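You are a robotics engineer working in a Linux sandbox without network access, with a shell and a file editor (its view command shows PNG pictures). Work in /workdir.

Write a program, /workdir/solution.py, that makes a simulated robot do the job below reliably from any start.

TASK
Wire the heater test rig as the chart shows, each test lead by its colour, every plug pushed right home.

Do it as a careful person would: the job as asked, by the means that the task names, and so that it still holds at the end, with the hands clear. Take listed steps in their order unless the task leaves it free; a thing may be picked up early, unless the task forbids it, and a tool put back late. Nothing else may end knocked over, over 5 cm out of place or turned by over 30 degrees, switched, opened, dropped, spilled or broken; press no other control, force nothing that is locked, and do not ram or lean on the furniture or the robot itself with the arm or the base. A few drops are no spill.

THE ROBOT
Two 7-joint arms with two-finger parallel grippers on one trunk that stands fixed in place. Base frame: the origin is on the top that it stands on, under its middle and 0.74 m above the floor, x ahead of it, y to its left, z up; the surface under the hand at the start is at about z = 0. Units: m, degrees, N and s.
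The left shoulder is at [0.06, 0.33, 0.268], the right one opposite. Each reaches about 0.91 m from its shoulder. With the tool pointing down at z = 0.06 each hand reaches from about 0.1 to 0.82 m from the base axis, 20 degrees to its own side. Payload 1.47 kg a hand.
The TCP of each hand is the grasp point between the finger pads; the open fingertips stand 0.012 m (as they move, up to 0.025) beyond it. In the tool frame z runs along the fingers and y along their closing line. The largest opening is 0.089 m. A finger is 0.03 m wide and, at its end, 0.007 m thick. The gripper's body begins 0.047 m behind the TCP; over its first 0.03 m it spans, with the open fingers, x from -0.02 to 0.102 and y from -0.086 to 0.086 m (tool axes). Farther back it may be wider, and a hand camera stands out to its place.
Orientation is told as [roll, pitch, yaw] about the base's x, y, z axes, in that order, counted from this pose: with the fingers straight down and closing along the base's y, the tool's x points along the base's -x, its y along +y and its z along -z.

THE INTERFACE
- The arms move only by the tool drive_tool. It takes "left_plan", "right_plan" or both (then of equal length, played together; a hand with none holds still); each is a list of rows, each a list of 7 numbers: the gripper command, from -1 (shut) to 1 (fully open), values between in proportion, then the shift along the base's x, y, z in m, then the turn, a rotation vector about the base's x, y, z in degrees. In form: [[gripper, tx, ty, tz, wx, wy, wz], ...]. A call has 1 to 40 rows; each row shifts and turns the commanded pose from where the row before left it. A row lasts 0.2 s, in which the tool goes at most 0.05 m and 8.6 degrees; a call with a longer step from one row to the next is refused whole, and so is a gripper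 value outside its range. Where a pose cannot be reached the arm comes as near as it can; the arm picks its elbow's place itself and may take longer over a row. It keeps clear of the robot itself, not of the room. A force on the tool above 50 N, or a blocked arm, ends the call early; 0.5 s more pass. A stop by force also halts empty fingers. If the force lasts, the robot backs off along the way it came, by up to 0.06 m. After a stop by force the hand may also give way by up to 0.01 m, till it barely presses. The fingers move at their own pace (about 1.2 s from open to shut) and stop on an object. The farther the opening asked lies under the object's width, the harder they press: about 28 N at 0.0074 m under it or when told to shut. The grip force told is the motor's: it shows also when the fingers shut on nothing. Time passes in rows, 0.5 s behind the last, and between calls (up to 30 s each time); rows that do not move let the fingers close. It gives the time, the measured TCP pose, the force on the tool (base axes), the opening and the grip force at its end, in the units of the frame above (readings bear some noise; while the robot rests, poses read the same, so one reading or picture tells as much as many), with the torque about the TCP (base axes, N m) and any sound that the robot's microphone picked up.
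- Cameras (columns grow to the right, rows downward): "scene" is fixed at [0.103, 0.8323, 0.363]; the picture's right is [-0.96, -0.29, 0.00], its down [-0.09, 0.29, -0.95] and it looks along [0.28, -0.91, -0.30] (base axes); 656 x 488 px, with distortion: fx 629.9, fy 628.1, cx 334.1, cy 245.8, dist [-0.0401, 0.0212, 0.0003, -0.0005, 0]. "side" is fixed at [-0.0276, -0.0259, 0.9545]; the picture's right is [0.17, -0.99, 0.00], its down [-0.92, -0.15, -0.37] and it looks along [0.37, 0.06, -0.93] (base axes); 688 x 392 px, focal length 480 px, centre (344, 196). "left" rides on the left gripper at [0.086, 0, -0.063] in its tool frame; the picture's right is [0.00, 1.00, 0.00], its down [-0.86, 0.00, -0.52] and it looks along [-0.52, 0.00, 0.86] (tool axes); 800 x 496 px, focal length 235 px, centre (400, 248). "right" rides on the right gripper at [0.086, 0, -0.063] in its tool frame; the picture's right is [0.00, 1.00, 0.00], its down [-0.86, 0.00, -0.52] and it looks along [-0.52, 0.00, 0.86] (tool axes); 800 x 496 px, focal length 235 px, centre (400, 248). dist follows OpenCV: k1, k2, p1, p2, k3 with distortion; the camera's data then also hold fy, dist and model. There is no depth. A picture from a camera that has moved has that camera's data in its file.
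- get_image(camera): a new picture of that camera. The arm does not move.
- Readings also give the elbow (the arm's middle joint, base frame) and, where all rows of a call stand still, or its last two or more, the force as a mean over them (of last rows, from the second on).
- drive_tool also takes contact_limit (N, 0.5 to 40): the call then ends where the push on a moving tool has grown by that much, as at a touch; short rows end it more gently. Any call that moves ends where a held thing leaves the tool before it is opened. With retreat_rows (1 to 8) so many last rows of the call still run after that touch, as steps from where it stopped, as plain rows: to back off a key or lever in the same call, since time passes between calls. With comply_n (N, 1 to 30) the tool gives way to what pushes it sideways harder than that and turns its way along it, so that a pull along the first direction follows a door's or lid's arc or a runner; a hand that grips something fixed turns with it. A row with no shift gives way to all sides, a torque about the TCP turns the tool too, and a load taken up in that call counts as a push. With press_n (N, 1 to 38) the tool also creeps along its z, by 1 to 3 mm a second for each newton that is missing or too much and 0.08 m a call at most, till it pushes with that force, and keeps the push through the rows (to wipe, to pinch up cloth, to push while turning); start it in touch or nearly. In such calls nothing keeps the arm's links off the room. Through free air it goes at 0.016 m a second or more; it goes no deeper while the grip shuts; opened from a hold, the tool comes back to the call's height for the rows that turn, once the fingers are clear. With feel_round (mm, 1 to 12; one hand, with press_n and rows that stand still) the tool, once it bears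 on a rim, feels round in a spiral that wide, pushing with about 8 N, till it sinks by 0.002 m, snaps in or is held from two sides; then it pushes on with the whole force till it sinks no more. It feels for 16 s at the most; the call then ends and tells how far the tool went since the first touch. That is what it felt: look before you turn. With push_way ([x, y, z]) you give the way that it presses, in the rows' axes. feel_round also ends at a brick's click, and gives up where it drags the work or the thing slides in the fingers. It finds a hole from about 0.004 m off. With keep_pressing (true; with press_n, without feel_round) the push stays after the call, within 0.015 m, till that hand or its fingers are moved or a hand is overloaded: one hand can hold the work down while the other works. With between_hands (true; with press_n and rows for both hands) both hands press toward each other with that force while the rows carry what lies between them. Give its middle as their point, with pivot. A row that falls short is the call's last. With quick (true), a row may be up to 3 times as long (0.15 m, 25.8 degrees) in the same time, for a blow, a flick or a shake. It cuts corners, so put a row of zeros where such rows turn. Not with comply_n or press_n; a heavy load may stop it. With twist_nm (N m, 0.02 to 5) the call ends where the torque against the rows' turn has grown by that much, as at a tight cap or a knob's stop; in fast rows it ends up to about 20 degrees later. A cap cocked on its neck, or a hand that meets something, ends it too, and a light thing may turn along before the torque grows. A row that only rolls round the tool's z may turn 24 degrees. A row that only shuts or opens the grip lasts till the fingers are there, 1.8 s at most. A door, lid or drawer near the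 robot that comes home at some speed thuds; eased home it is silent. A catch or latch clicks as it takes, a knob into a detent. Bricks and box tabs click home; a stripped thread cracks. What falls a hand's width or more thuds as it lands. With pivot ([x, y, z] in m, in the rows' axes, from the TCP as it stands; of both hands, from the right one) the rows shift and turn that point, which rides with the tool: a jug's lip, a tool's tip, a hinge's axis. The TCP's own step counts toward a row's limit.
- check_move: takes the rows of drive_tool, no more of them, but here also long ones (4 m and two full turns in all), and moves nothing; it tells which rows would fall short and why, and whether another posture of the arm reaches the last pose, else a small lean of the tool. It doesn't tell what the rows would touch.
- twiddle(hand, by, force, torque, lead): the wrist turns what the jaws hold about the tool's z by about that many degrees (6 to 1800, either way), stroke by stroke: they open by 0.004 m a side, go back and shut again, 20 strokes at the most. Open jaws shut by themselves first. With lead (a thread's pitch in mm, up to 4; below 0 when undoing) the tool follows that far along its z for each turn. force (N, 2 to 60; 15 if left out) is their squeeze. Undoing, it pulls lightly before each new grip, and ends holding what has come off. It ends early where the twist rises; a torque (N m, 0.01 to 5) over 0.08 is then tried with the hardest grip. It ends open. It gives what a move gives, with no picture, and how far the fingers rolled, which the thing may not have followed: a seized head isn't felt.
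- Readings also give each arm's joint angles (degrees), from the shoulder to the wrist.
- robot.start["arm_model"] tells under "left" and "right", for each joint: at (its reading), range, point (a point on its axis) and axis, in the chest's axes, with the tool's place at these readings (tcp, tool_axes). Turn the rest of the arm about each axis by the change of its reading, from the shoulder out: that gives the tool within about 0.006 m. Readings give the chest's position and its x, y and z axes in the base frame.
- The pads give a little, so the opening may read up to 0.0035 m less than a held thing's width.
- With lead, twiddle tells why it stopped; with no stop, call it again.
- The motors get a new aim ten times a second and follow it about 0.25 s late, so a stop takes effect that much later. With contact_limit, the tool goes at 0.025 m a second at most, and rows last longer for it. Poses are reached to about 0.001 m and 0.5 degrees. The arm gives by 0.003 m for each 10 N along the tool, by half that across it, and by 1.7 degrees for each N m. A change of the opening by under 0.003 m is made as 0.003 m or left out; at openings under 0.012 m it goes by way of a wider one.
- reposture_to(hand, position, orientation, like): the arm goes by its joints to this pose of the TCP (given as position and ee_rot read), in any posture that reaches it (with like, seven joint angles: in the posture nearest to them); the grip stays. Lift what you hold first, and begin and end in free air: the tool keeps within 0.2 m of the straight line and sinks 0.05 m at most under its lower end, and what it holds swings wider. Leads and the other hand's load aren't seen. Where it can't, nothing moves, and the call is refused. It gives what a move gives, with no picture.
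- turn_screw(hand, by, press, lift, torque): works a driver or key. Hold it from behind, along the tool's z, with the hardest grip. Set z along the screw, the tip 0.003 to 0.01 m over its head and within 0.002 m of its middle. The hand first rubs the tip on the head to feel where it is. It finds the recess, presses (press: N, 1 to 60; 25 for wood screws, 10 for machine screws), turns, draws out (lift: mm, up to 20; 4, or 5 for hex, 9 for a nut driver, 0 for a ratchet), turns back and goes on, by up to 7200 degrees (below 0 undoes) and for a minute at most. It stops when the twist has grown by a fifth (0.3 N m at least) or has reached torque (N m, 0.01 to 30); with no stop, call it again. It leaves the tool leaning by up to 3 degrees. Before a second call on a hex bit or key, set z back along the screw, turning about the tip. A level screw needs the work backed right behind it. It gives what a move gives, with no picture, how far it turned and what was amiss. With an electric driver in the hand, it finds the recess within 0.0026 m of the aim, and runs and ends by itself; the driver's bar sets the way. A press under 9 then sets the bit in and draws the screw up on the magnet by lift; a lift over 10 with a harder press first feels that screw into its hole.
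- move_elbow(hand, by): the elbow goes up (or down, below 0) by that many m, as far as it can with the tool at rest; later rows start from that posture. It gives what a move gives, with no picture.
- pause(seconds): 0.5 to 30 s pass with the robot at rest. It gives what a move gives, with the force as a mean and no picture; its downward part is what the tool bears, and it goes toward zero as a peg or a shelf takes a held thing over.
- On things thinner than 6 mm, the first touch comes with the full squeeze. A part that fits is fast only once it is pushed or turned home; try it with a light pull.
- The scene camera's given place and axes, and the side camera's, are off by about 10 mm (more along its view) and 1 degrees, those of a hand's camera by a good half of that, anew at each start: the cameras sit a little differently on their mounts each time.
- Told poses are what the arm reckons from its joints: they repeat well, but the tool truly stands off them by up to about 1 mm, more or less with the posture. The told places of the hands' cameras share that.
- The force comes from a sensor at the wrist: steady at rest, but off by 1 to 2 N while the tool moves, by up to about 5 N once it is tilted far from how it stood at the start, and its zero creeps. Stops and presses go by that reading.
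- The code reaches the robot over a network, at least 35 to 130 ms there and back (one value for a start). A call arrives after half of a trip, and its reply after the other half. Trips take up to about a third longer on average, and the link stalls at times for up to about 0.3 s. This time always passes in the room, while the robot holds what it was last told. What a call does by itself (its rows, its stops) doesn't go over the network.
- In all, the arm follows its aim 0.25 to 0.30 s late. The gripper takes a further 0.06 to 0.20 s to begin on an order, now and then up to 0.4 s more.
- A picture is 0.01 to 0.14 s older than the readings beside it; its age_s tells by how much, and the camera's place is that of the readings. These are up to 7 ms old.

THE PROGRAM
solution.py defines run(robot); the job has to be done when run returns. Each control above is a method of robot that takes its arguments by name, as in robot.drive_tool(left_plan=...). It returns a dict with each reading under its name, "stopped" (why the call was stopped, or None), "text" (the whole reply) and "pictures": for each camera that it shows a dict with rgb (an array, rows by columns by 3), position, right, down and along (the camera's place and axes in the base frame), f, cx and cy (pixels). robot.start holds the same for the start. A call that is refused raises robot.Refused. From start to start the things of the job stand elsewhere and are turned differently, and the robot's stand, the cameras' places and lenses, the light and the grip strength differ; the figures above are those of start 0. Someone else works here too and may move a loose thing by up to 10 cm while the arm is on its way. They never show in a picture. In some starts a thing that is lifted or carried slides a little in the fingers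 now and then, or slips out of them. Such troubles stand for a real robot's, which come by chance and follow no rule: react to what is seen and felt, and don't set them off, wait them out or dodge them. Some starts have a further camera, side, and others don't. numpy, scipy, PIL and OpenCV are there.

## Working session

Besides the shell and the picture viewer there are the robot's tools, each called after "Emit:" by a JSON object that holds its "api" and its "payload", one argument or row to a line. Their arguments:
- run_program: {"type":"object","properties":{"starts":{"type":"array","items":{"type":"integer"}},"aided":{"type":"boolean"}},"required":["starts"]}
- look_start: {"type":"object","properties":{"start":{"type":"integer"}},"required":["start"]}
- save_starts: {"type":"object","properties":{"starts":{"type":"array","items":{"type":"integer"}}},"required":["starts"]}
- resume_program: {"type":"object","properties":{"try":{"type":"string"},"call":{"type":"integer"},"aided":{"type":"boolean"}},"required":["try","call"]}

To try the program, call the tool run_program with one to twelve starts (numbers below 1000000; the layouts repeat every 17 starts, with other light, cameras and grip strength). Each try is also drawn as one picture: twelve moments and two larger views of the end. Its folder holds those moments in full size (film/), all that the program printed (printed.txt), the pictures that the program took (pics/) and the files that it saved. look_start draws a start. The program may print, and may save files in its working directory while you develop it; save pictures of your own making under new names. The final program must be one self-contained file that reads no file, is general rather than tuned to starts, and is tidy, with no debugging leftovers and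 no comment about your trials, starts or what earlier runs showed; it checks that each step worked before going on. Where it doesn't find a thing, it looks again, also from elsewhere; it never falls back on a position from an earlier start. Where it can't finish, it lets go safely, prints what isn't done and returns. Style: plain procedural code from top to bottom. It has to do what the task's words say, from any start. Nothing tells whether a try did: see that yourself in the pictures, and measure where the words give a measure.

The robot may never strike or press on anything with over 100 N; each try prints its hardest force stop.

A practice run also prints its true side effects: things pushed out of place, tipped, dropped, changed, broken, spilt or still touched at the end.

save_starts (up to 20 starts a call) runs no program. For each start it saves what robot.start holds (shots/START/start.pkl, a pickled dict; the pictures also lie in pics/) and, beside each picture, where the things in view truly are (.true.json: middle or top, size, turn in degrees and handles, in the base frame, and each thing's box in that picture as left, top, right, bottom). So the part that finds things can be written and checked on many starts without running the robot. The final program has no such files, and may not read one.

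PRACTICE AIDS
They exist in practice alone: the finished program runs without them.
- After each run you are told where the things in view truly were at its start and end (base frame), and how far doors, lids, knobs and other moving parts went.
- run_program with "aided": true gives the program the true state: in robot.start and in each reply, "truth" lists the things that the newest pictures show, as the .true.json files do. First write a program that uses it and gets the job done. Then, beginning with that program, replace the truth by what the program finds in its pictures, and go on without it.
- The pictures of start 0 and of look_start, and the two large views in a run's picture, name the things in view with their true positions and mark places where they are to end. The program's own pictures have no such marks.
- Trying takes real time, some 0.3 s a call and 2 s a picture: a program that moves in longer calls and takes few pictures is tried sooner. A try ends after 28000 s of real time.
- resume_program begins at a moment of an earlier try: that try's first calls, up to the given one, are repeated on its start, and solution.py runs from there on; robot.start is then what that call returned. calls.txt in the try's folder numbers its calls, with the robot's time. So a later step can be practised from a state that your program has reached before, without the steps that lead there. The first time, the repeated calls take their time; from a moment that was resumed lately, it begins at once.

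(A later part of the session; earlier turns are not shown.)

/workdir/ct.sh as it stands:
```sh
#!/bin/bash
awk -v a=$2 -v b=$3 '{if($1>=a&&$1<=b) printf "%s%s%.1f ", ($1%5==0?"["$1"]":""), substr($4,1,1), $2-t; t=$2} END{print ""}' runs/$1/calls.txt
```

```bash
cd /workdir && ./ct.sh 025_start5115 196 459; ./lg.sh 026_start5115 | head -12; ./lg.sh 026_start5132 | head -16
```

```text
r5.1 d1.2 p1.1 g0.1 [200]d1.7 d1.4 d3.4 d1.4 d3.3 [205]d1.8 d3.2 d1.0 d1.4 d1.2 [210]r4.0 d1.1 p1.0 g0.1 r5.1 [215]d1.3 p1.0 g0.1 d1.7 d1.4 [220]d3.4 d1.2 d3.4 d2.8 d3.2 [225]d1.2 d1.5 d1.2 r4.8 d1.5 [230]p1.1 g0.0 r3.8 d1.0 p1.1 [235]g0.1 r8.3 d1.0 p1.1 g0.1 [240]r8.8 d1.0 p1.1 g0.1 r3.3 [245]d1.2 p1.1 g0.1 d1.7 d1.4 [250]d3.3 d1.2 d3.2 d3.1 d3.1 [255]d3.2 d2.4 d2.6 d2.9 d1.0 [260]d1.0 d1.0 d1.0 d2.6 d1.0 [265]d2.6 d2.6 d2.6 d1.3 d1.2 [270]d1.2 d1.2 r1.2 d1.5 p1.3 [275]g0.1 r8.6 d1.3 p1.0 g0.1 [280]d1.7 d1.4 d3.0 d1.4 d3.2 [285]d7.2 r1.3 d7.2 d3.7 r1.8 [290]r1.6 r1.5 d3.7 d2.2 d3.4 [295]d3.6 d3.9 d4.2 d5.0 d0.9 [300]d2.5 d2.5 d2.2 d2.2 d10.2 [305]d1.0 d1.0 d1.0 d1.1 d1.0 [310]d1.0 d2.6 d2.6 d2.6 d2.6 [315]d1.6 d1.5 d1.2 d1.2 r7.1 [320]d1.1 p1.0 g0.1 r3.8 d1.2 [325]p1.1 g0.1 d1.8 d1.4 d3.0 [330]d1.4 d3.4 d2.7 d2.6 d2.7 [335]d3.3 d1.2 d1.4 d1.2 r3.0 [340]d1.5 p1.2 g0.1 r7.5 d1.0 [345]r2.2 r2.3 d1.3 p1.1 g0.1 [350]d1.7 d1.4 d2.9 d1.2 d2.9 [355]d3.3 d1.4 d1.2 d0.8 d1.2 [360]r2.2 r2.9 d2.3 r6.7 d1.0 [365]p1.1 g0.1 r7.6 d1.0 r2.2 [370]r2.2 d1.2 p1.1 g0.1 d1.9 [375]d1.5 d3.1 d5.6 d3.4 d0.9 [380]d0.9 d3.1 d1.6 d1.4 d1.2 [385]r2.2 r2.2 d1.5 r6.7 d1.0 [390]p1.1 g0.0 r3.1 d1.0 p1.1 [395]g0.1 r7.6 d1.0 p1.1 g0.1 [400]r4.2 d1.2 r2.1 r2.4 d1.2 [405]p1.1 g0.0 d1.8 d1.7 d3.2 [410]d1.4 d3.1 d2.1 d0.9 d1.5 [415]d3.2 d1.2 d1.4 d1.2 r2.2 [420]r2.3 d1.1 r6.7 d1.0 p1.1 [425]g0.1 r7.5 d1.0 r2.2 r2.4 [430]d1.2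 p1.1 g0.1 d1.4 r2.1 [435]d1.3 p1.1 g0.1 d1.5 r2.2 [440]d1.2 p1.1 g0.1 d1.7 d1.4 [445]d3.0 d2.1 d3.1 d2.8 d2.8 [450]d1.2 d0.8 d1.2 r2.1 r2.3 [455]d1.0 r6.7 d1.0 p1.1 g0.1 
 REF REF REF REF REF
082 whi7 Rd c0.3 r8 t 12 T REF REF fly 7 T P 22 T OK
218 whi2 Ld c0.3 t 11.7 T P 22 T OK
297 bro1 Rd c0.0 t 11.7 T fly 1 T P 22 T OK
411 bro4 Rr c4.0 >r-16 t 11.7 T lay
444 bro4 Rr c3.7 >r-4 t 12 T lay
480 bro4 Rd c3.0 >d-20 t 12.5 T P 22 T OK
542 blu3 Rd c0.0 t 11.7 T fly 0 T P 22 T OK
656 blu3 Rr c5.5 >r-47 t 3.1 T lay
692 blu3 Rd c0.0 t 11.7 T P 22 T OK
747 yel9 Rd c0.0 t 11.7 T fly 6 T P 22 T OK
862 yel9 Rr c3.5 >r-8 t 11.7 T lay
 REF REF REF REF REF
081 whi7 Rd c0.3 r8 t 12 T REF REF fly 7 T P 22 T OK
210 whi2 Ld c0.3 t 11.6 T P 22 T OK
296 bro1 Rd c0.0 t 11.6 T fly 1 T P 22 F P 38 T OK
444 bro4 Rr c4.0 >r-16 t 11.6 T lay
478 bro4 Rr c3.7 >r-8 t 12.4 T lay
513 bro4 Rd c2.9 t 12.4 T !!528.1: the held thing left the to FAILED lay
535 bro4 Rd c4.9 >d-20 t 12.4 T P 22 T OK
608 blu3 Rd c0.0 t 11.6 T fly 0 T P 22 T OK
733 blu3 Rr c5.3 >r-67 t 3.6 T lay
775 blu3 Ld c0.3 >d-12 t 12 T P 22 T OK
861 yel9 Rd c0.0 t 11.6 T fly 6 T P 22 T OK
976 yel9 Rr c3.5 >r-8 t 11.6 T lay
101 yel9 Rd c0.5 >d-12 t 12 T !!1032.9: the held thing left the to FAILED lay
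104 yel9 Rd c2.8 >d-4 t 12 T P 22 T OK
111 red8 Rd c0.0 t 11.6 T fly 5 T P 22 T OK
```

Emit:
{"api": "resume_program", "payload": {
  "try": "025_start5115",
  "call": 195
}}

```text
start 5115: the program ran to its end; ended at 410 s after 0 calls; force stops 0; side effects: none; picture: runs/028_start5115/film.png
truly, at the start (base frame, m): white test lead middle [0.472, -0.319, 0.003]; white banana plug middle [0.383, -0.153, 0.006], turned 51.0 degrees; white banana plug middle [0.561, -0.486, 0.006], turned 150.0 degrees; brown test lead middle [0.359, -0.225, 0.003]; brown banana plug middle [0.271, -0.057, 0.006], turned 178.0 degrees; brown banana plug middle [0.448, -0.392, 0.006], turned 48.0 degrees; blue test lead middle [0.425, -0.399, 0.003]; blue banana plug middle [0.325, -0.239, 0.006], turned 71.0 degrees; blue banana plug middle [0.528, -0.557, 0.006], turned 159.0 degrees; yellow test lead middle [0.316, -0.254, 0.003]; yellow banana plug middle [0.223, -0.09, 0.006], turned -178.0 degrees; yellow banana plug middle [0.412, -0.418, 0.006], turned 64.0 degrees; red test lead middle [0.379, -0.467, 0.003]; red banana plug middle [0.276, -0.309, 0.006], turned 56.0 degrees; red banana plug middle [0.482, -0.626, 0.006], turned -179.0 degrees; knurled nut middle [0.14, 0.097, 0.091], turned -59.0 degrees
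truly, at the end (base frame, m): white test lead middle [0.395, -0.306, 0.016]; white banana plug middle [0.411, -0.166, 0.032], turned 130.0 degrees; white banana plug middle [0.526, -0.356, 0.032], turned 123.0 degrees; brown test lead middle [0.285, -0.253, 0.008]; brown banana plug middle [0.386, -0.125, 0.032], turned 76.0 degrees; brown banana plug middle [0.337, -0.399, 0.006], turned -127.0 degrees; blue test lead middle [0.425, -0.399, 0.003]; blue banana plug middle [0.325, -0.239, 0.006], turned 79.0 degrees; blue banana plug middle [0.528, -0.557, 0.006], turned 158.0 degrees; yellow test lead middle [0.316, -0.254, 0.003]; yellow banana plug middle [0.223, -0.09, 0.006], turned 178.0 degrees; yellow banana plug middle [0.412, -0.418, 0.006], turned 62.0 degrees; red test lead middle [0.385, -0.464, 0.003]; red banana plug middle [0.295, -0.297, 0.006], turned 51.0 degrees; red banana plug middle [0.482, -0.626, 0.006], turned 172.0 degrees; wiring chart middle [0.657, -0.148, 0.133], turned -59.0 degrees
409.8 None [([0.3206, 0.3292, 0.6098], [0.1, -0.2, 45.0], [0.2, -0.1, 0.0], 0.0697), ([0.3768, -0.318, 0.24], [0.0, 8.9, 31.2], [1.0, -0.1, -0.6], 0.0705)]
```

```bash
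cd /workdir && python3 - <<'E'
import glob
# shut-the-fingers calls (4th drive after a close picture) that took long, in every try
for f in sorted(glob.glob('runs/0[12]*/calls.txt')):
    C=[l.split() for l in open(f)]; C=[(int(c[0]),float(c[1]),c[3][0]) for c in C if len(c)>3 and c[0].isdigit()]
    for i in range(len(C)-5):
        if ''.join(c[2] for c in C[i:i+5])=='gdddd':
            d=[round(C[i+k+1][1]-C[i+k][1],1) for k in range(5)]
            if f[5:8]>='016' and (d[3]>2.0 or d[2]>4.2): print(f[5:-10],C[i][0],d)
E
./ct.sh 025_start5132 200 290; python3 - <<'E'
from PIL import Image
d='/workdir/runs/025_start5115/pics/'
W=Image.new('RGB',(1200,400))
for i,n in enumerate(('402','428','499')): W.paste(Image.open(d+n+'_left.png').crop((300,150,500,350)).resize((400,400),Image.LANCZOS),(400*i,0))
W.save('/workdir/v/a.png')
E
tr -d ' \n' < runs/025_start5115/pics/428_left.json
```

```text
018_start72 357 [1.8, 1.4, 3.2, 5.6, 2.3]
022_start3472 377 [1.8, 1.4, 3.1, 5.6, 3.0]
025_start5104 368 [1.7, 1.4, 3.2, 2.6, 2.8]
025_start5115 373 [1.9, 1.5, 3.1, 5.6, 3.4]
025_start5115 442 [1.7, 1.4, 3.0, 2.1, 3.1]
[200]r5.1 d1.2 p1.1 g0.1 d1.7 [205]d1.4 d3.3 d1.2 d3.2 d2.2 [210]d3.2 d1.0 d1.4 d1.2 r4.1 [215]d1.0 p1.0 g0.1 r3.1 d1.2 [220]p1.1 g0.0 d1.8 d1.4 d3.0 [225]d1.2 d3.2 d1.4 d0.8 d1.2 [230]r1.4 d1.5 p1.1 g0.0 r5.3 [235]d1.2 p1.1 g0.1 d1.7 d1.4 [240]d3.2 d1.2 d3.3 d2.5 d3.6 [245]d1.0 d1.5 d1.2 r4.4 d1.0 [250]p1.1 g0.0 r2.9 d1.4 p1.0 [255]g0.1 d1.7 d1.4 d3.0 d1.4 [260]d3.2 d2.8 d2.9 d2.7 d2.5 [265]d2.3 d11.7 d1.0 d1.0 d1.0 [270]d1.0 d2.6 d2.6 d2.6 d2.6 [275]d2.6 d2.6 d1.4 d1.4 d1.3 [280]d1.2 r1.2 d1.6 p1.1 g0.0 [285]r8.6 d1.2 p1.0 g0.1 d1.9 [290]d1.6 
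{"position":[0.2795,-0.2642,0.1838],"right":[-0.1987,0.98,-0.0039],"down":[0.8381,0.172,0.5177],"along":[0.5081,0.0996,-0.8555],"f":235.0,"cx":400.0,"cy":248.0,"age_s":0.047}
```

View /workdir/v/a.png

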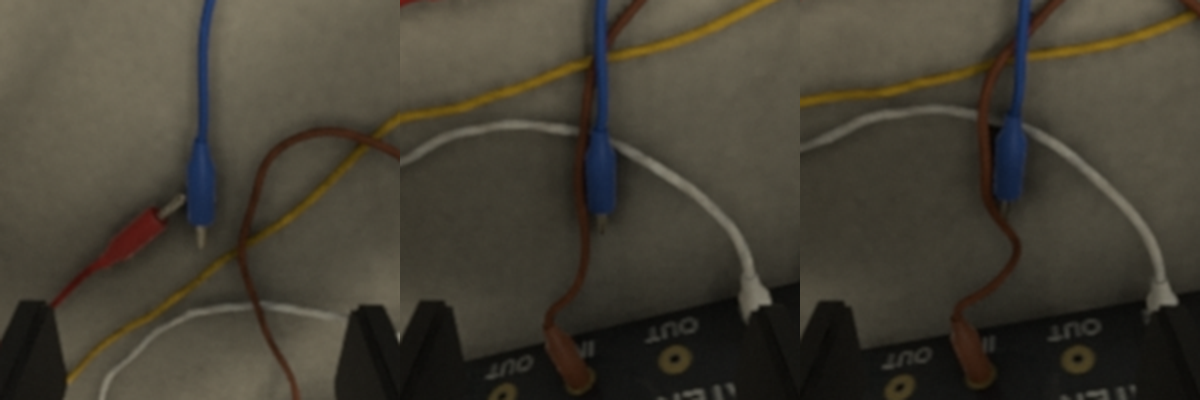

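Emit:
{"api": "resume_program", "payload": {
  "try": "025_start5115",
  "call": 247
}}

```text
start 5115: the program ran to its end; ended at 511 s after 0 calls; force stops 0; side effects: none; picture: runs/029_start5115/film.png
truly, at the start (base frame, m): white test lead middle [0.472, -0.319, 0.003]; white banana plug middle [0.383, -0.153, 0.006], turned 51.0 degrees; white banana plug middle [0.561, -0.486, 0.006], turned 150.0 degrees; brown test lead middle [0.359, -0.225, 0.003]; brown banana plug middle [0.271, -0.057, 0.006], turned 178.0 degrees; brown banana plug middle [0.448, -0.392, 0.006], turned 48.0 degrees; blue test lead middle [0.425, -0.399, 0.003]; blue banana plug middle [0.325, -0.239, 0.006], turned 71.0 degrees; blue banana plug middle [0.528, -0.557, 0.006], turned 159.0 degrees; yellow test lead middle [0.316, -0.254, 0.003]; yellow banana plug middle [0.223, -0.09, 0.006], turned -178.0 degrees; yellow banana plug middle [0.412, -0.418, 0.006], turned 64.0 degrees; red test lead middle [0.379, -0.467, 0.003]; red banana plug middle [0.276, -0.309, 0.006], turned 56.0 degrees; red banana plug middle [0.482, -0.626, 0.006], turned -179.0 degrees; knurled nut middle [0.14, 0.097, 0.091], turned -59.0 degrees
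truly, at the end (base frame, m): white test lead middle [0.395, -0.306, 0.016]; white banana plug middle [0.411, -0.166, 0.032], turned 130.0 degrees; white banana plug middle [0.526, -0.356, 0.032], turned 123.0 degrees; brown test lead middle [0.288, -0.265, 0.008]; brown banana plug middle [0.386, -0.125, 0.032], turned 98.0 degrees; brown banana plug middle [0.323, -0.419, 0.006], turned -118.0 degrees; blue test lead middle [0.425, -0.399, 0.003]; blue banana plug middle [0.325, -0.239, 0.006], turned 79.0 degrees; blue banana plug middle [0.528, -0.557, 0.006], turned 158.0 degrees; yellow test lead middle [0.316, -0.254, 0.003]; yellow banana plug middle [0.223, -0.09, 0.006], turned -175.0 degrees; yellow banana plug middle [0.412, -0.418, 0.006], turned 68.0 degrees; red test lead middle [0.385, -0.463, 0.003]; red banana plug middle [0.296, -0.297, 0.006], turned 27.0 degrees; red banana plug middle [0.482, -0.626, 0.006], turned -158.0 degrees; wiring chart middle [0.657, -0.148, 0.133], turned -59.0 degrees
510.6 None [([0.3206, 0.3292, 0.6098], [0.1, -0.2, 45.0], [0.2, -0.2, 0.0], 0.0697), ([0.3433, -0.4297, 0.1193], [-0.2, 0.2, 26.1], [0.9, 0.1, -0.6], 0.0699)]
```

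Emit:
{"api": "resume_program", "payload": {
  "try": "025_start5132",
  "call": 255
}}

```text
start 5132: the program ran to its end; ended at 521 s after 0 calls; force stops 1, the hardest at 66 N; side effects: none; picture: runs/030_start5132/film.png
truly, at the start (base frame, m): white test lead middle [0.472, -0.319, 0.003]; white banana plug middle [0.383, -0.153, 0.006], turned 51.0 degrees; white banana plug middle [0.561, -0.486, 0.006], turned 150.0 degrees; brown test lead middle [0.359, -0.225, 0.003]; brown banana plug middle [0.271, -0.057, 0.006], turned 178.0 degrees; brown banana plug middle [0.448, -0.392, 0.006], turned 48.0 degrees; blue test lead middle [0.425, -0.399, 0.003]; blue banana plug middle [0.325, -0.239, 0.006], turned 71.0 degrees; blue banana plug middle [0.528, -0.557, 0.006], turned 159.0 degrees; yellow test lead middle [0.316, -0.254, 0.003]; yellow banana plug middle [0.223, -0.09, 0.006], turned -178.0 degrees; yellow banana plug middle [0.412, -0.418, 0.006], turned 64.0 degrees; red test lead middle [0.379, -0.467, 0.003]; red banana plug middle [0.276, -0.309, 0.006], turned 56.0 degrees; red banana plug middle [0.482, -0.626, 0.006], turned -179.0 degrees; wiring chart middle [0.657, -0.148, 0.133], turned -59.0 degrees
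truly, at the end (base frame, m): white test lead middle [0.395, -0.305, 0.016]; white banana plug middle [0.411, -0.166, 0.032], turned -60.0 degrees; white banana plug middle [0.526, -0.356, 0.032], turned 127.0 degrees; brown test lead middle [0.289, -0.263, 0.008]; brown banana plug middle [0.386, -0.125, 0.032], turned 92.0 degrees; brown banana plug middle [0.34, -0.387, 0.01], turned -99.0 degrees; blue test lead middle [0.425, -0.399, 0.003]; blue banana plug middle [0.325, -0.239, 0.006], turned 79.0 degrees; blue banana plug middle [0.528, -0.557, 0.006], turned 159.0 degrees; yellow test lead middle [0.316, -0.254, 0.003]; yellow banana plug middle [0.223, -0.09, 0.006], turned -175.0 degrees; yellow banana plug middle [0.412, -0.418, 0.006], turned 68.0 degrees; red test lead middle [0.385, -0.463, 0.003]; red banana plug middle [0.296, -0.297, 0.006], turned 108.0 degrees; red banana plug middle [0.482, -0.626, 0.006], turned -163.0 degrees; new diaphragm middle [0.159, -0.028, 0.01], turned -59.0 degrees
520.8 None [([0.3194, 0.3305, 0.6098], [0.1, 0.0, 45.0], [0.2, 0.0, -0.3], 0.0704), ([0.3131, -0.3927, 0.1193], [0.1, -0.1, 2.3], [-0.1, 0.2, -0.3], 0.07)]
```

```bash
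cd /workdir && cat > solution.py <<'E'
def run(robot):
    r = robot.start
    print(r["time_s"], r["stopped"], [(r[h + "_position"], r[h + "_ee_rot"], r[h + "_wrist_force"], r[h + "_finger_gap"]) for h in ("left", "right") if r[h + "_position"][2] < 0.5])
E
cp solution.py probe_reply.py; awk '$1>520 && $1<533' runs/026_start5132/log.txt | sed 's/ el .*q \[[^]]*\]//' | cut -c1-200
```

```text
   520.6 r 1 [0.3263, -0.3945, 0.1194] [-0.2, -0.1, 1.9] F [0.4, 0.1, -0.3] gap 0.0188   
   522.0 r 4 [0.3276, -0.3953, 0.0707] [0.4, -0.1, 1.9] F [-0.1, 0.1, -0.3] gap 0.0188   
   525.3 r 12 [0.3288, -0.3956, 0.0279] [0.4, -0.2, 1.9] F [-1.0, 0.2, 1.6] gap 0.0188 {'contact_limit': 5.0}  stopped in row 12 (right hand): the force on the tool changed by as much as was asked; th
   526.6 r 1 [0.3274, -0.3957, 0.0279] [0.4, -0.2, 1.9] F [0.1, 0.1, -0.1] gap 0.0124   
   528.1 r 4 [0.3279, -0.3959, 0.0534] [0.4, -0.3, 1.9] F [0.0, 0.0, -0.4] gap 0.0 {'contact_limit': 7.0}  stopped in row 2 (right hand): the held thing left the tool; the commanded pose is now the me
   529.3 r 1 [0.3279, -0.396, 0.0534] [0.4, -0.3, 1.9] F [-0.1, 0.0, -0.4] gap 0.0188   
   530.5 r 3 [0.3272, -0.3957, 0.1054] [0.3, -0.4, 1.9] F [0.1, 0.1, -0.1] gap 0.0188   
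   531.8 r 3 [0.3458, -0.4007, 0.17] [0.4, -0.3, 1.9] F [-0.3, -0.1, -0.3] gap 0.0188   
   532.9 r 0 [0.3751, -0.3171, 0.2407] [-0.2, 9.0, 31.2] F [-0.2, 0.4, 0.1] gap 0.0188 reposture  
```

Emit:
{"api": "resume_program", "payload": {
  "try": "025_start5132",
  "call": 227
}}

```text
start 5132: the program ran to its end; ended at 475 s after 0 calls; force stops 1, the hardest at 66 N; side effects: none; picture: runs/031_start5132/film.png
truly, at the start (base frame, m): white test lead middle [0.472, -0.319, 0.003]; white banana plug middle [0.383, -0.153, 0.006], turned 51.0 degrees; white banana plug middle [0.561, -0.486, 0.006], turned 150.0 degrees; brown test lead middle [0.359, -0.225, 0.003]; brown banana plug middle [0.271, -0.057, 0.006], turned 178.0 degrees; brown banana plug middle [0.448, -0.392, 0.006], turned 48.0 degrees; blue test lead middle [0.425, -0.399, 0.003]; blue banana plug middle [0.325, -0.239, 0.006], turned 71.0 degrees; blue banana plug middle [0.528, -0.557, 0.006], turned 159.0 degrees; yellow test lead middle [0.316, -0.254, 0.003]; yellow banana plug middle [0.223, -0.09, 0.006], turned -178.0 degrees; yellow banana plug middle [0.412, -0.418, 0.006], turned 64.0 degrees; red test lead middle [0.379, -0.467, 0.003]; red banana plug middle [0.276, -0.309, 0.006], turned 56.0 degrees; red banana plug middle [0.482, -0.626, 0.006], turned -179.0 degrees; wiring chart middle [0.657, -0.148, 0.133], turned -59.0 degrees
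truly, at the end (base frame, m): white test lead middle [0.395, -0.305, 0.016]; white banana plug middle [0.411, -0.166, 0.032], turned -60.0 degrees; white banana plug middle [0.526, -0.356, 0.032], turned 127.0 degrees; brown test lead middle [0.304, -0.275, 0.013]; brown banana plug middle [0.386, -0.125, 0.032], turned 92.0 degrees; brown banana plug middle [0.344, -0.439, 0.006], turned -123.0 degrees; blue test lead middle [0.425, -0.399, 0.003]; blue banana plug middle [0.325, -0.239, 0.006], turned 79.0 degrees; blue banana plug middle [0.528, -0.557, 0.006], turned 159.0 degrees; yellow test lead middle [0.316, -0.254, 0.003]; yellow banana plug middle [0.223, -0.09, 0.006], turned -174.0 degrees; yellow banana plug middle [0.412, -0.418, 0.006], turned 64.0 degrees; red test lead middle [0.385, -0.464, 0.003]; red banana plug middle [0.296, -0.297, 0.006], turned -144.0 degrees; red banana plug middle [0.482, -0.626, 0.006], turned -174.0 degrees; wiring chart middle [0.657, -0.148, 0.133], turned -59.0 degrees
474.8 None [([0.3256, -0.4277, 0.0899], [0.1, 0.0, -25.0], [-0.3, 0.3, -0.2], 0.0188)]
```

Emit:
{"api": "resume_program", "payload": {
  "try": "025_start5132",
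  "call": 221
}}

```text
start 5132: the program ran to its end; ended at 462 s after 0 calls; force stops 1, the hardest at 66 N; side effects: none; picture: runs/032_start5132/film.png
truly, at the start (base frame, m): white test lead middle [0.472, -0.319, 0.003]; white banana plug middle [0.383, -0.153, 0.006], turned 51.0 degrees; white banana plug middle [0.561, -0.486, 0.006], turned 150.0 degrees; brown test lead middle [0.359, -0.225, 0.003]; brown banana plug middle [0.271, -0.057, 0.006], turned 178.0 degrees; brown banana plug middle [0.448, -0.392, 0.006], turned 48.0 degrees; blue test lead middle [0.425, -0.399, 0.003]; blue banana plug middle [0.325, -0.239, 0.006], turned 71.0 degrees; blue banana plug middle [0.528, -0.557, 0.006], turned 159.0 degrees; yellow test lead middle [0.316, -0.254, 0.003]; yellow banana plug middle [0.223, -0.09, 0.006], turned -178.0 degrees; yellow banana plug middle [0.412, -0.418, 0.006], turned 64.0 degrees; red test lead middle [0.379, -0.467, 0.003]; red banana plug middle [0.276, -0.309, 0.006], turned 56.0 degrees; red banana plug middle [0.482, -0.626, 0.006], turned -179.0 degrees; wiring chart middle [0.657, -0.148, 0.133], turned -59.0 degrees
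truly, at the end (base frame, m): white test lead middle [0.395, -0.305, 0.016]; white banana plug middle [0.411, -0.166, 0.032], turned -60.0 degrees; white banana plug middle [0.526, -0.356, 0.032], turned 127.0 degrees; brown test lead middle [0.297, -0.273, 0.01]; brown banana plug middle [0.386, -0.125, 0.032], turned 90.0 degrees; brown banana plug middle [0.329, -0.432, 0.006], turned -117.0 degrees; blue test lead middle [0.425, -0.399, 0.003]; blue banana plug middle [0.325, -0.239, 0.006], turned 79.0 degrees; blue banana plug middle [0.528, -0.557, 0.006], turned 159.0 degrees; yellow test lead middle [0.316, -0.254, 0.003]; yellow banana plug middle [0.223, -0.09, 0.006], turned -174.0 degrees; yellow banana plug middle [0.412, -0.418, 0.006], turned 64.0 degrees; red test lead middle [0.385, -0.464, 0.003]; red banana plug middle [0.296, -0.297, 0.006], turned -120.0 degrees; red banana plug middle [0.482, -0.626, 0.006], turned -166.0 degrees; wiring chart middle [0.657, -0.148, 0.133], turned -59.0 degrees
462.4 None [([0.325, -0.4254, 0.1198], [-0.1, -0.2, -25.5], [-0.1, 0.3, -0.4], 0.07)]
```

```bash
cd /workdir && ./ct.sh 025_start5132 1 200; ./ct.sh 026_start5132 60 120
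```

```text
r6.4 d1.1 r1.7 d1.0 [5]p1.1 g0.0 r2.4 d1.0 p1.1 [10]g0.0 d1.6 d1.5 p1.1 g0.0 [15]d1.4 d1.3 p1.0 g0.1 d1.4 [20]d1.2 p1.1 g0.1 d1.8 p1.1 [25]g0.0 d1.3 r1.9 d1.0 p1.1 [30]g0.0 r4.1 d1.0 r5.7 d1.0 [35]p1.1 g0.0 d1.5 d1.2 p1.0 [40]g0.2 d1.2 r6.8 d1.0 p1.0 [45]g0.1 d1.3 r5.7 d1.2 p1.1 [50]g0.0 d1.3 d1.3 p1.0 g0.1 [55]d1.3 r2.0 d1.0 p1.0 g0.1 [60]r10.7 d1.2 p1.0 g0.1 d1.7 [65]d1.8 d3.0 d1.2 d3.1 d7.3 [70]r1.3 d7.2 d3.5 d3.7 d3.6 [75]r0.8 d3.6 r1.4 d3.5 r1.0 [80]d3.6 r1.2 r0.9 d2.2 r0.9 [85]d3.3 r0.9 d3.6 r0.9 d3.9 [90]r0.9 d4.3 r0.8 d4.8 r1.4 [95]r0.8 d0.8 r0.8 d2.2 d2.2 [100]d2.4 d1.0 d1.0 d1.0 d1.1 [105]d1.0 d2.6 d2.6 d2.6 d2.6 [110]d1.2 d1.5 d1.2 d1.2 r2.9 [115]d1.6 p1.0 g0.1 r9.2 d1.2 [120]r2.2 r3.9 d1.2 p1.0 g0.1 [125]d1.6 d1.5 d3.0 d1.4 d3.2 [130]d3.4 d3.4 d2.4 d2.5 d6.9 [135]d1.0 d1.0 d1.0 d1.0 d1.0 [140]d1.0 d2.6 d2.6 d2.8 d1.6 [145]d1.2 d1.2 d1.2 r2.1 r2.9 [150]d1.0 r6.7 d1.0 p1.1 g0.0 [155]r4.2 d1.2 p1.1 g0.2 d1.7 [160]d1.4 d3.0 d1.2 d3.2 d7.4 [165]d7.2 d3.5 d3.4 r1.4 d3.4 [170]d3.5 r1.2 d3.4 d3.5 r1.2 [175]d2.2 d3.2 d3.4 d3.8 d4.4 [180]d4.8 d0.8 d2.1 d2.0 d2.4 [185]d2.5 d5.6 d1.0 d1.0 d1.0 [190]d2.7 d1.0 d1.0 d1.6 d1.2 [195]d1.2 r6.7 d1.0 p1.1 g0.0 [200]r5.1 
[60]r11.1 d1.2 p1.0 g0.2 d1.7 [65]d1.8 d3.1 d1.2 d3.2 d7.2 [70]r1.3 d7.1 d3.6 d3.6 d3.7 [75]r0.9 d3.5 r1.4 r0.8 d3.6 [80]r1.0 d3.6 r1.2 d2.2 r0.9 [85]d3.3 r0.9 d3.6 r0.8 d3.9 [90]r0.9 d4.2 r0.8 d4.8 r1.4 [95]r0.8 d0.9 r0.8 d2.2 d2.2 [100]d2.4 d1.0 d1.0 d1.0 d1.0 [105]d1.0 d1.0 d1.1 d2.6 d2.6 [110]d2.6 d1.2 d1.0 d1.2 d1.2 [115]r3.0 d1.5 p1.1 g0.0 r9.3 [120]d1.0 
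```

```bash
cd /workdir && cat build.sh && ls && ls src && wc -l src/* && cat probe_reply.py
```

```text
#!/bin/bash
cd /workdir; cat $(ls src/[0-9]*.py) $1 > solution.py; python3 -m py_compile solution.py
__pycache__
ba0.py
bad.sh
build.sh
ct.sh
devlib.py
ds.py
edit.py
lg.sh
lint.py
mont.py
ov.py
pics
pl.py
pm.py
probe_reply.py
runs
shots
solution.py
src
src_v1
src_v2
src_v3
src_v4
src_v5
src_v6
src_v7
start0
t_cal.py
t_chk.py
t_col.py
t_dbg.py
t_el.py
t_end.py
t_fit.py
t_fit2.py
t_g.py
t_home.py
t_lay.py
t_ord.py
t_out.py
t_plan.py
t_plug.py
t_post.py
t_pre.py
t_rel.py
t_rig.py
t_rig2.py
tr.sh
v
vl.py
vz.py
00_head.py
10_motion.py
20_see.py
25_chart.py
30_plugs.py
40_survey.py
50_plan.py
60_work.py
90_run.py
dbg.py
x_data.py
x_home.py
x_ins.py
x_log.py
x_probe.py
x_res.py
   42 src/00_head.py
  263 src/10_motion.py
  141 src/20_see.py
   29 src/25_chart.py
  109 src/30_plugs.py
   90 src/40_survey.py
  357 src/50_plan.py
  299 src/60_work.py
   74 src/90_run.py
   42 src/dbg.py
   27 src/x_data.py
   14 src/x_home.py
   17 src/x_ins.py
   28 src/x_log.py
   24 src/x_probe.py
   35 src/x_res.py
 1591 total
def run(robot):
    r = robot.start
    print(r["time_s"], r["stopped"], [(r[h + "_position"], r[h + "_ee_rot"], r[h + "_wrist_force"], r[h + "_finger_gap"]) for h in ("left", "right") if r[h + "_position"][2] < 0.5])
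```

```bash
cd /workdir && cat src/00_head.py src/10_motion.py
```

```text
"""Wires the heater test rig as its chart shows.

The hand cameras find the row of sockets, are calibrated on it, and read the chart. Then, lead by lead, one hand
lifts the lead clear by a plug, lays it out on top of the others, and pushes that plug home; the far plug follows.
A plug that can't be held the right way round is first laid down at a better place. The bench is looked at anew
before every grip, and every socket is looked at in the end.
"""
from itertools import permutations

import cv2
import numpy as np
from scipy import ndimage
from scipy.optimize import least_squares
from scipy.spatial.transform import Rotation

HANDS = {"left": 1, "right": -1}
FINGERS_DOWN = np.diag([-1.0, 1.0, -1.0])
FULL_GAP = 0.0888
TIP_REACH = 0.0248      # nearly shut fingertips stand this far beyond the TCP
WORK_GAP, LOOK_GAP = 0.019, 0.07
CARRY_Z, HOVER_Z, TRAVEL_Z = 0.09, 0.12, 0.17
WRIST_BACK = 0.247      # from the TCP to the wrist

# The rig. Its frame: origin on the bench under the middle of the socket row, x into the rig, y to the left.
SOCKET_Y = np.array([0.09 * (2 - k // 2) + 0.021 * (1 - 2 * (k % 2)) for k in range(10)])
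SOCKET_Z = 0.033
RING_RADIUS, HOLE_RADIUS = 0.007, 0.0023
RIG_HALF_LENGTH = 0.228

# The leads' colours: log of red to green, log of blue to green, against a neutral ground.
COLOURS = {"white": (0.0, 0.0), "brown": (0.48, -0.31), "red": (1.09, -0.06),
           "yellow": (0.18, -1.25), "blue": (-0.5, 0.63)}

# A plug, along its axis from its middle.
PIN_TIP, BODY_FRONT, BODY_BACK, PLUG_BACK = 0.027, 0.013, -0.015, -0.027
PLUG_RADIUS, CORD_RADIUS = 0.006, 0.002
BODY_HOLD = -0.008      # held here, the fingers stay clear of the socket
TAIL_HOLD = -0.033      # held here, the fingers' edges lie just behind the body

# A lead. Held level by one plug, it hangs down behind the hand, with the other plug's pin lowest.
LEAD_LENGTH = 0.38
HANG_BEHIND, HANG_BELOW = 0.068, 0.378


# ---------------------------------------------------------------- moving the arms
# A pose is [x, y, z, yaw, pitch, roll]. Its yaw is counted on through whole turns,
# so that it also tells how far the wrist is wound.

def unit(degrees):
    return np.array([np.cos(np.radians(degrees)), np.sin(np.radians(degrees))])


def bearing(vector):
    return np.degrees(np.arctan2(vector[1], vector[0]))


def wrap(degrees):
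    return (degrees + 180.0) % 360.0 - 180.0


def axes_of(pose):
    return Rotation.from_euler("ZYX", pose[3:], degrees=True).as_matrix() @ FINGERS_DOWN


def shoulder(job, hand):
    return np.array(job["robot"].start["arm_model"][hand]["point"][0][:2])


def winding(job, hand, xy, yaw):
    """How far the wrist is wound: 180 is the middle of its range, 0 and 360 are its ends."""
    return yaw - bearing(np.asarray(xy[:2]) - shoulder(job, hand))


def measured(job, hand):
    """The hand's pose by the newest readings."""
    reply = job["reply"]
    position = reply[hand + "_position"]
    roll, pitch, yaw = reply[hand + "_ee_rot"]
    sense = np.sign(job["robot"].start["arm_model"][hand]["axis"][6][2])
    wound = 180.0 + sense * reply[hand + "_joint angles"][6]
    yaw += 360.0 * round((wound - winding(job, hand, position, yaw)) / 360.0)
    return np.array([*position, yaw, pitch, roll])


def wound_yaw(job, hand, xy, yaw):
    """That yaw with as many whole turns as keep the wrist within its range."""
    usual = 180.0 - 20.0 * HANDS[hand]
    return yaw + 360.0 * round((usual - winding(job, hand, xy, yaw)) / 360.0)


def wrist_strain(job, hand, xy, yaw):
    """How much less the yaw would have to be to keep the wrist off the ends of its range, with the elbow tucked in."""
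    offset = xy[:2] - shoulder(job, hand)
    wound = winding(job, hand, xy, yaw) + np.clip(4.0 * (0.45 - np.linalg.norm(offset)), 0.0, 0.65) * bearing(offset)
    return wound - np.clip(wound, 20.0, 340.0)


def rows_through(start, poses, gap, step):
    """Rows for drive_tool that go through the poses with that opening, none longer than the step."""
    grip = float(np.clip(2.0 * gap / FULL_GAP - 1.0, -1.0, 1.0))
    rows = []
    for goal in poses:
        change = np.asarray(goal, float) - start
        count = int(max(1, np.ceil(np.linalg.norm(change[:3]) / step), np.ceil(np.linalg.norm(change[3:]) / 7.5)))
        for k in range(count):
            before, after = start + change * k / count, start + change * (k + 1) / count
            spin = Rotation.from_matrix(axes_of(after) @ axes_of(before).T).as_rotvec(degrees=True)
            rows.append([grip, *(change[:3] / count).tolist(), *spin.tolist()])
        start = start + change
    return rows


def drive(job, hand, rows, **options):
    job["reply"] = job["robot"].drive_tool(**{hand + "_plan": rows}, **options)
    job["heard"] += str(job["reply"].get("heard"))
    return job["reply"]


def miss(pose, goal):
    """How far a pose is from a goal, in multiples of what the arm usually misses by."""
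    return max(np.linalg.norm(pose[:3] - goal[:3]) / 0.001, np.abs(pose[3:] - goal[3:]).max() / 0.7)


def move(job, hand, poses, gap=None, step=0.04, **options):
    """Goes through the poses along straight lines. Tells whether the hand got there."""
    if gap is not None:
        job["gap"][hand] = gap
    rows = rows_through(job["aim"][hand], poses, job["gap"][hand], step)
    stopped = None
    for first in range(0, len(rows), 40):
        stopped = drive(job, hand, rows[first:first + 40], **options)["stopped"]
        if stopped:
            break
    goal, now = np.array(poses[-1], float), measured(job, hand)
    job["aim"][hand] = goal if miss(now, goal) < 1.0 and not stopped else now
    return miss(now, goal) < 4.0 and not stopped


def set_fingers(job, hand, gap):
    """Opens or shuts the fingers where the hand stands, and gives the opening that they came to."""
    move(job, hand, [job["aim"][hand]], gap)
    return job["reply"][hand + "_finger_gap"]


def load(job, hand):
    """The force on the hand, less what its sensor last read in free air."""
    return np.array(job["reply"][hand + "_wrist_force"]) - job["tare"][hand]


def at_height(pose, height):
    return np.array([*pose[:2], height, *pose[3:]])


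def drawn_back(pose, distance):
    return np.r_[pose[:3] - distance * axes_of(pose)[:, 2], pose[3:]]


def columns(job, hand):
    """Where the arms' feet and the robot's body stand, each with how far this hand has to keep from it.

    Nearer to its own foot, the arm would have to swing its elbow far out."""
    return [(shoulder(job, arm), 0.235 if arm == hand else 0.19) for arm in HANDS] + [(np.array([-0.02, 0.0]), 0.14)]


def leeway(job, hand, xy):
    """How much nearer to the robot itself a hand at that place could come."""
    return min(np.linalg.norm(xy[:2] - middle) - radius for middle, radius in columns(job, hand))


def spare_reach(job, hand, pose):
    """How much farther from its shoulder a hand that points down at that place could go."""
    return 0.06 + np.sqrt(0.645 ** 2 - (pose[2] - 0.02) ** 2) - np.linalg.norm(pose[:2] - shoulder(job, hand))


def within_reach(job, hand, pose, margin=0.0):
    return leeway(job, hand, pose) > margin and spare_reach(job, hand, pose) > 0.0


def kept_off(job, hand, pose, margin):
    """The nearest pose with that much leeway."""
    pose = np.array(pose, float)
    for middle, radius in columns(job, hand):
        offset = pose[:2] - middle
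        pose[:2] = middle + offset * max(1.0, (radius + margin) / np.linalg.norm(offset))
    return pose


def above(job, hand, pose, height):
    """The pose at that height over this one; the higher it is, the more room the hand needs beside the robot itself."""
    return kept_off(job, hand, at_height(pose, height),
                    np.interp(height, [CARRY_Z, HOVER_Z, TRAVEL_Z], [0.0, 0.025, 0.06]))


def arm_at(model, angles):
    """The tool's place and axes and the elbow's place, in the chest's axes, at these joint angles."""
    turns = Rotation.from_rotvec(np.array(model["axis"]) * np.radians(angles - np.array(model["at"]))[:, None])
    spin, shift, elbow = np.eye(3), np.zeros(3), None
    for joint, (turn, point) in enumerate(zip(turns.as_matrix(), np.array(model["point"]))):
        if joint == 3:
            elbow = spin @ point + shift
        shift = shift + spin @ (point - turn @ point)
        spin = spin @ turn
    return spin @ model["tcp"] + shift, spin @ np.array(model["tool_axes"]).T, elbow


def posture(job, hand, pose):
    """Joint angles for a pose with the elbow up and tucked in, away from whatever stands beside the robot."""
    model, foot = job["robot"].start["arm_model"][hand], shoulder(job, hand)
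    goal, axes = pose[:3] - np.array(job["reply"]["chest position"]), axes_of(pose)
    low, high = np.array(model["range"]).T + np.outer([1.0, -1.0], [45.0, 7.0, 7.0, 7.0, 7.0, 7.0, 5.0])

    def misses(angles):
        tcp, tool, elbow = arm_at(model, angles)
        return np.r_[tcp - goal, 0.3 * Rotation.from_matrix(tool @ axes.T).as_rotvec(),
                     0.03 * max(0.0, HANDS[hand] * (elbow[1] - foot[1]) + 0.05),
                     2e-5 * angles[[2, 4]], 1e-4 * max(0.0, abs(angles[0]) - 110.0)]

    swing = model["axis"][0][2] * bearing(pose[:2] - foot)
    wrist = np.sign(model["axis"][6][2]) * (winding(job, hand, pose, pose[3]) - 180.0)
    guess = np.clip([swing, 0.0, 0.0, 115.0, 0.0, 70.0, wrist], low + 1.0, high - 1.0)
    return least_squares(misses, guess, bounds=(low, high), max_nfev=40).x


def reposture(job, hand, pose, angles):
    """Takes the arm by its joints to a pose, in the posture nearest to these angles. Tells whether the robot would."""
    try:
        job["reply"] = job["robot"].reposture_to(hand=hand, position=pose[:3].tolist(), like=angles.tolist(),
                                                 orientation=[float(wrap(a)) for a in pose[:2:-1]])
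    except job["robot"].Refused:
        return False
    job["aim"][hand] = measured(job, hand)
    return True


def tuck_in(job, hand):
    """Brings an arm back to its best posture, in steps so small that the hand stays in its place."""
    pose = job["aim"][hand]
    if pose[2] < CARRY_Z - 0.01:
        return
    best, stride = posture(job, hand, pose), 25.0 if pose[2] < 0.2 else 45.0
    for _ in range(7):
        angles = np.array(job["reply"][hand + "_joint angles"])
        drift = np.abs(best - angles).max()
        if drift < 22.0 or not reposture(job, hand, pose, angles + (best - angles) * min(1.0, stride / drift)):
            return
        if np.abs(best - job["reply"][hand + "_joint angles"]).max() > drift - 5.0:
            return


def glide(job, hand, poses, gap=None, step=0.04, **options):
    """Like move, but in short stretches with the elbow kept in. Tells whether nothing held the hand back."""
    for goal in poses:
        start = job["aim"][hand]
        count = int(np.ceil(np.linalg.norm((goal - start) / [0.09, 0.09, 0.2, 100.0, 20.0, 20.0])))
        for pose in np.linspace(start, goal, count + 1)[1:]:
            tuck_in(job, hand)
            move(job, hand, [pose], gap, step, **options)
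            stopped = job["reply"]["stopped"]
            if stopped and ("as was asked" not in stopped or np.linalg.norm(load(job, hand)) > 2.5):
                return False
            if not stopped and miss(job["aim"][hand], pose) > 15.0 and min(pose[2], job["aim"][hand][2]) > 0.16:
                reposture(job, hand, pose, posture(job, hand, pose))
    return True


def travel(job, hand, pose):
    """Takes the empty hand through free air to a pose, in a good posture. Tells whether it got there."""
    pose, foot = np.array(pose, float), shoulder(job, hand)
    if job["aim"][hand][2] < TRAVEL_Z - 0.005:
        move(job, hand, [above(job, hand, job["aim"][hand], height) for height in (HOVER_Z, TRAVEL_Z)])
    over = above(job, hand, pose, max(pose[2], TRAVEL_Z))
    near, far = sorted([job["aim"][hand], over], key=lambda end: np.linalg.norm(end[:2] - foot))
    swing = bearing(far[:2] - foot) - bearing(near[:2] - foot)
    if abs(swing) > 35.0 and np.linalg.norm(far[:2] - foot) > 0.5 and near[2] > 0.4:
        # The arm makes its wide swings drawn in, clear of what stands around the bench.
        xy = foot + 0.38 * unit(bearing(far[:2] - foot))
        drawn_in = kept_off(job, hand, [*xy, 0.35, near[3] + swing, 0.0, 0.0], 0.06)
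        reposture(job, hand, drawn_in, posture(job, hand, drawn_in))
    if not reposture(job, hand, over, posture(job, hand, over)) or np.abs(job["aim"][hand] - over)[3] > 30.0:
        return False
    return move(job, hand, [at_height(over, pose[2]), pose], LOOK_GAP)


def approach(job, hand, pose):
    """Goes straight to a pose that is near, else by way of a new posture."""
    change = np.abs(pose - job["aim"][hand])
    if np.linalg.norm(change[:3]) < 0.2 and change[3] < 60.0:
        glide(job, hand, [pose], LOOK_GAP)
    return miss(job["aim"][hand], pose) < 4.0 or travel(job, hand, pose)


def park(job, hand):
    """Takes the hand high up in front of its own shoulder, out of the other's way."""
    for ahead, height in ((0.26, 0.61), (0.30, 0.54), (0.36, 0.44)):
        xy = shoulder(job, hand) + [ahead, 0.0]
        if travel(job, hand, [*xy, height, wound_yaw(job, hand, xy, 45.0 * HANDS[hand]), 0.0, 0.0]):
            return


def take_turn(job, hand):
    """Clears the bench of the other arm, so that this one can work."""
    for other in HANDS:
        if other != hand and other in job["out"]:
            park(job, other)
    job["out"] = {hand}
```

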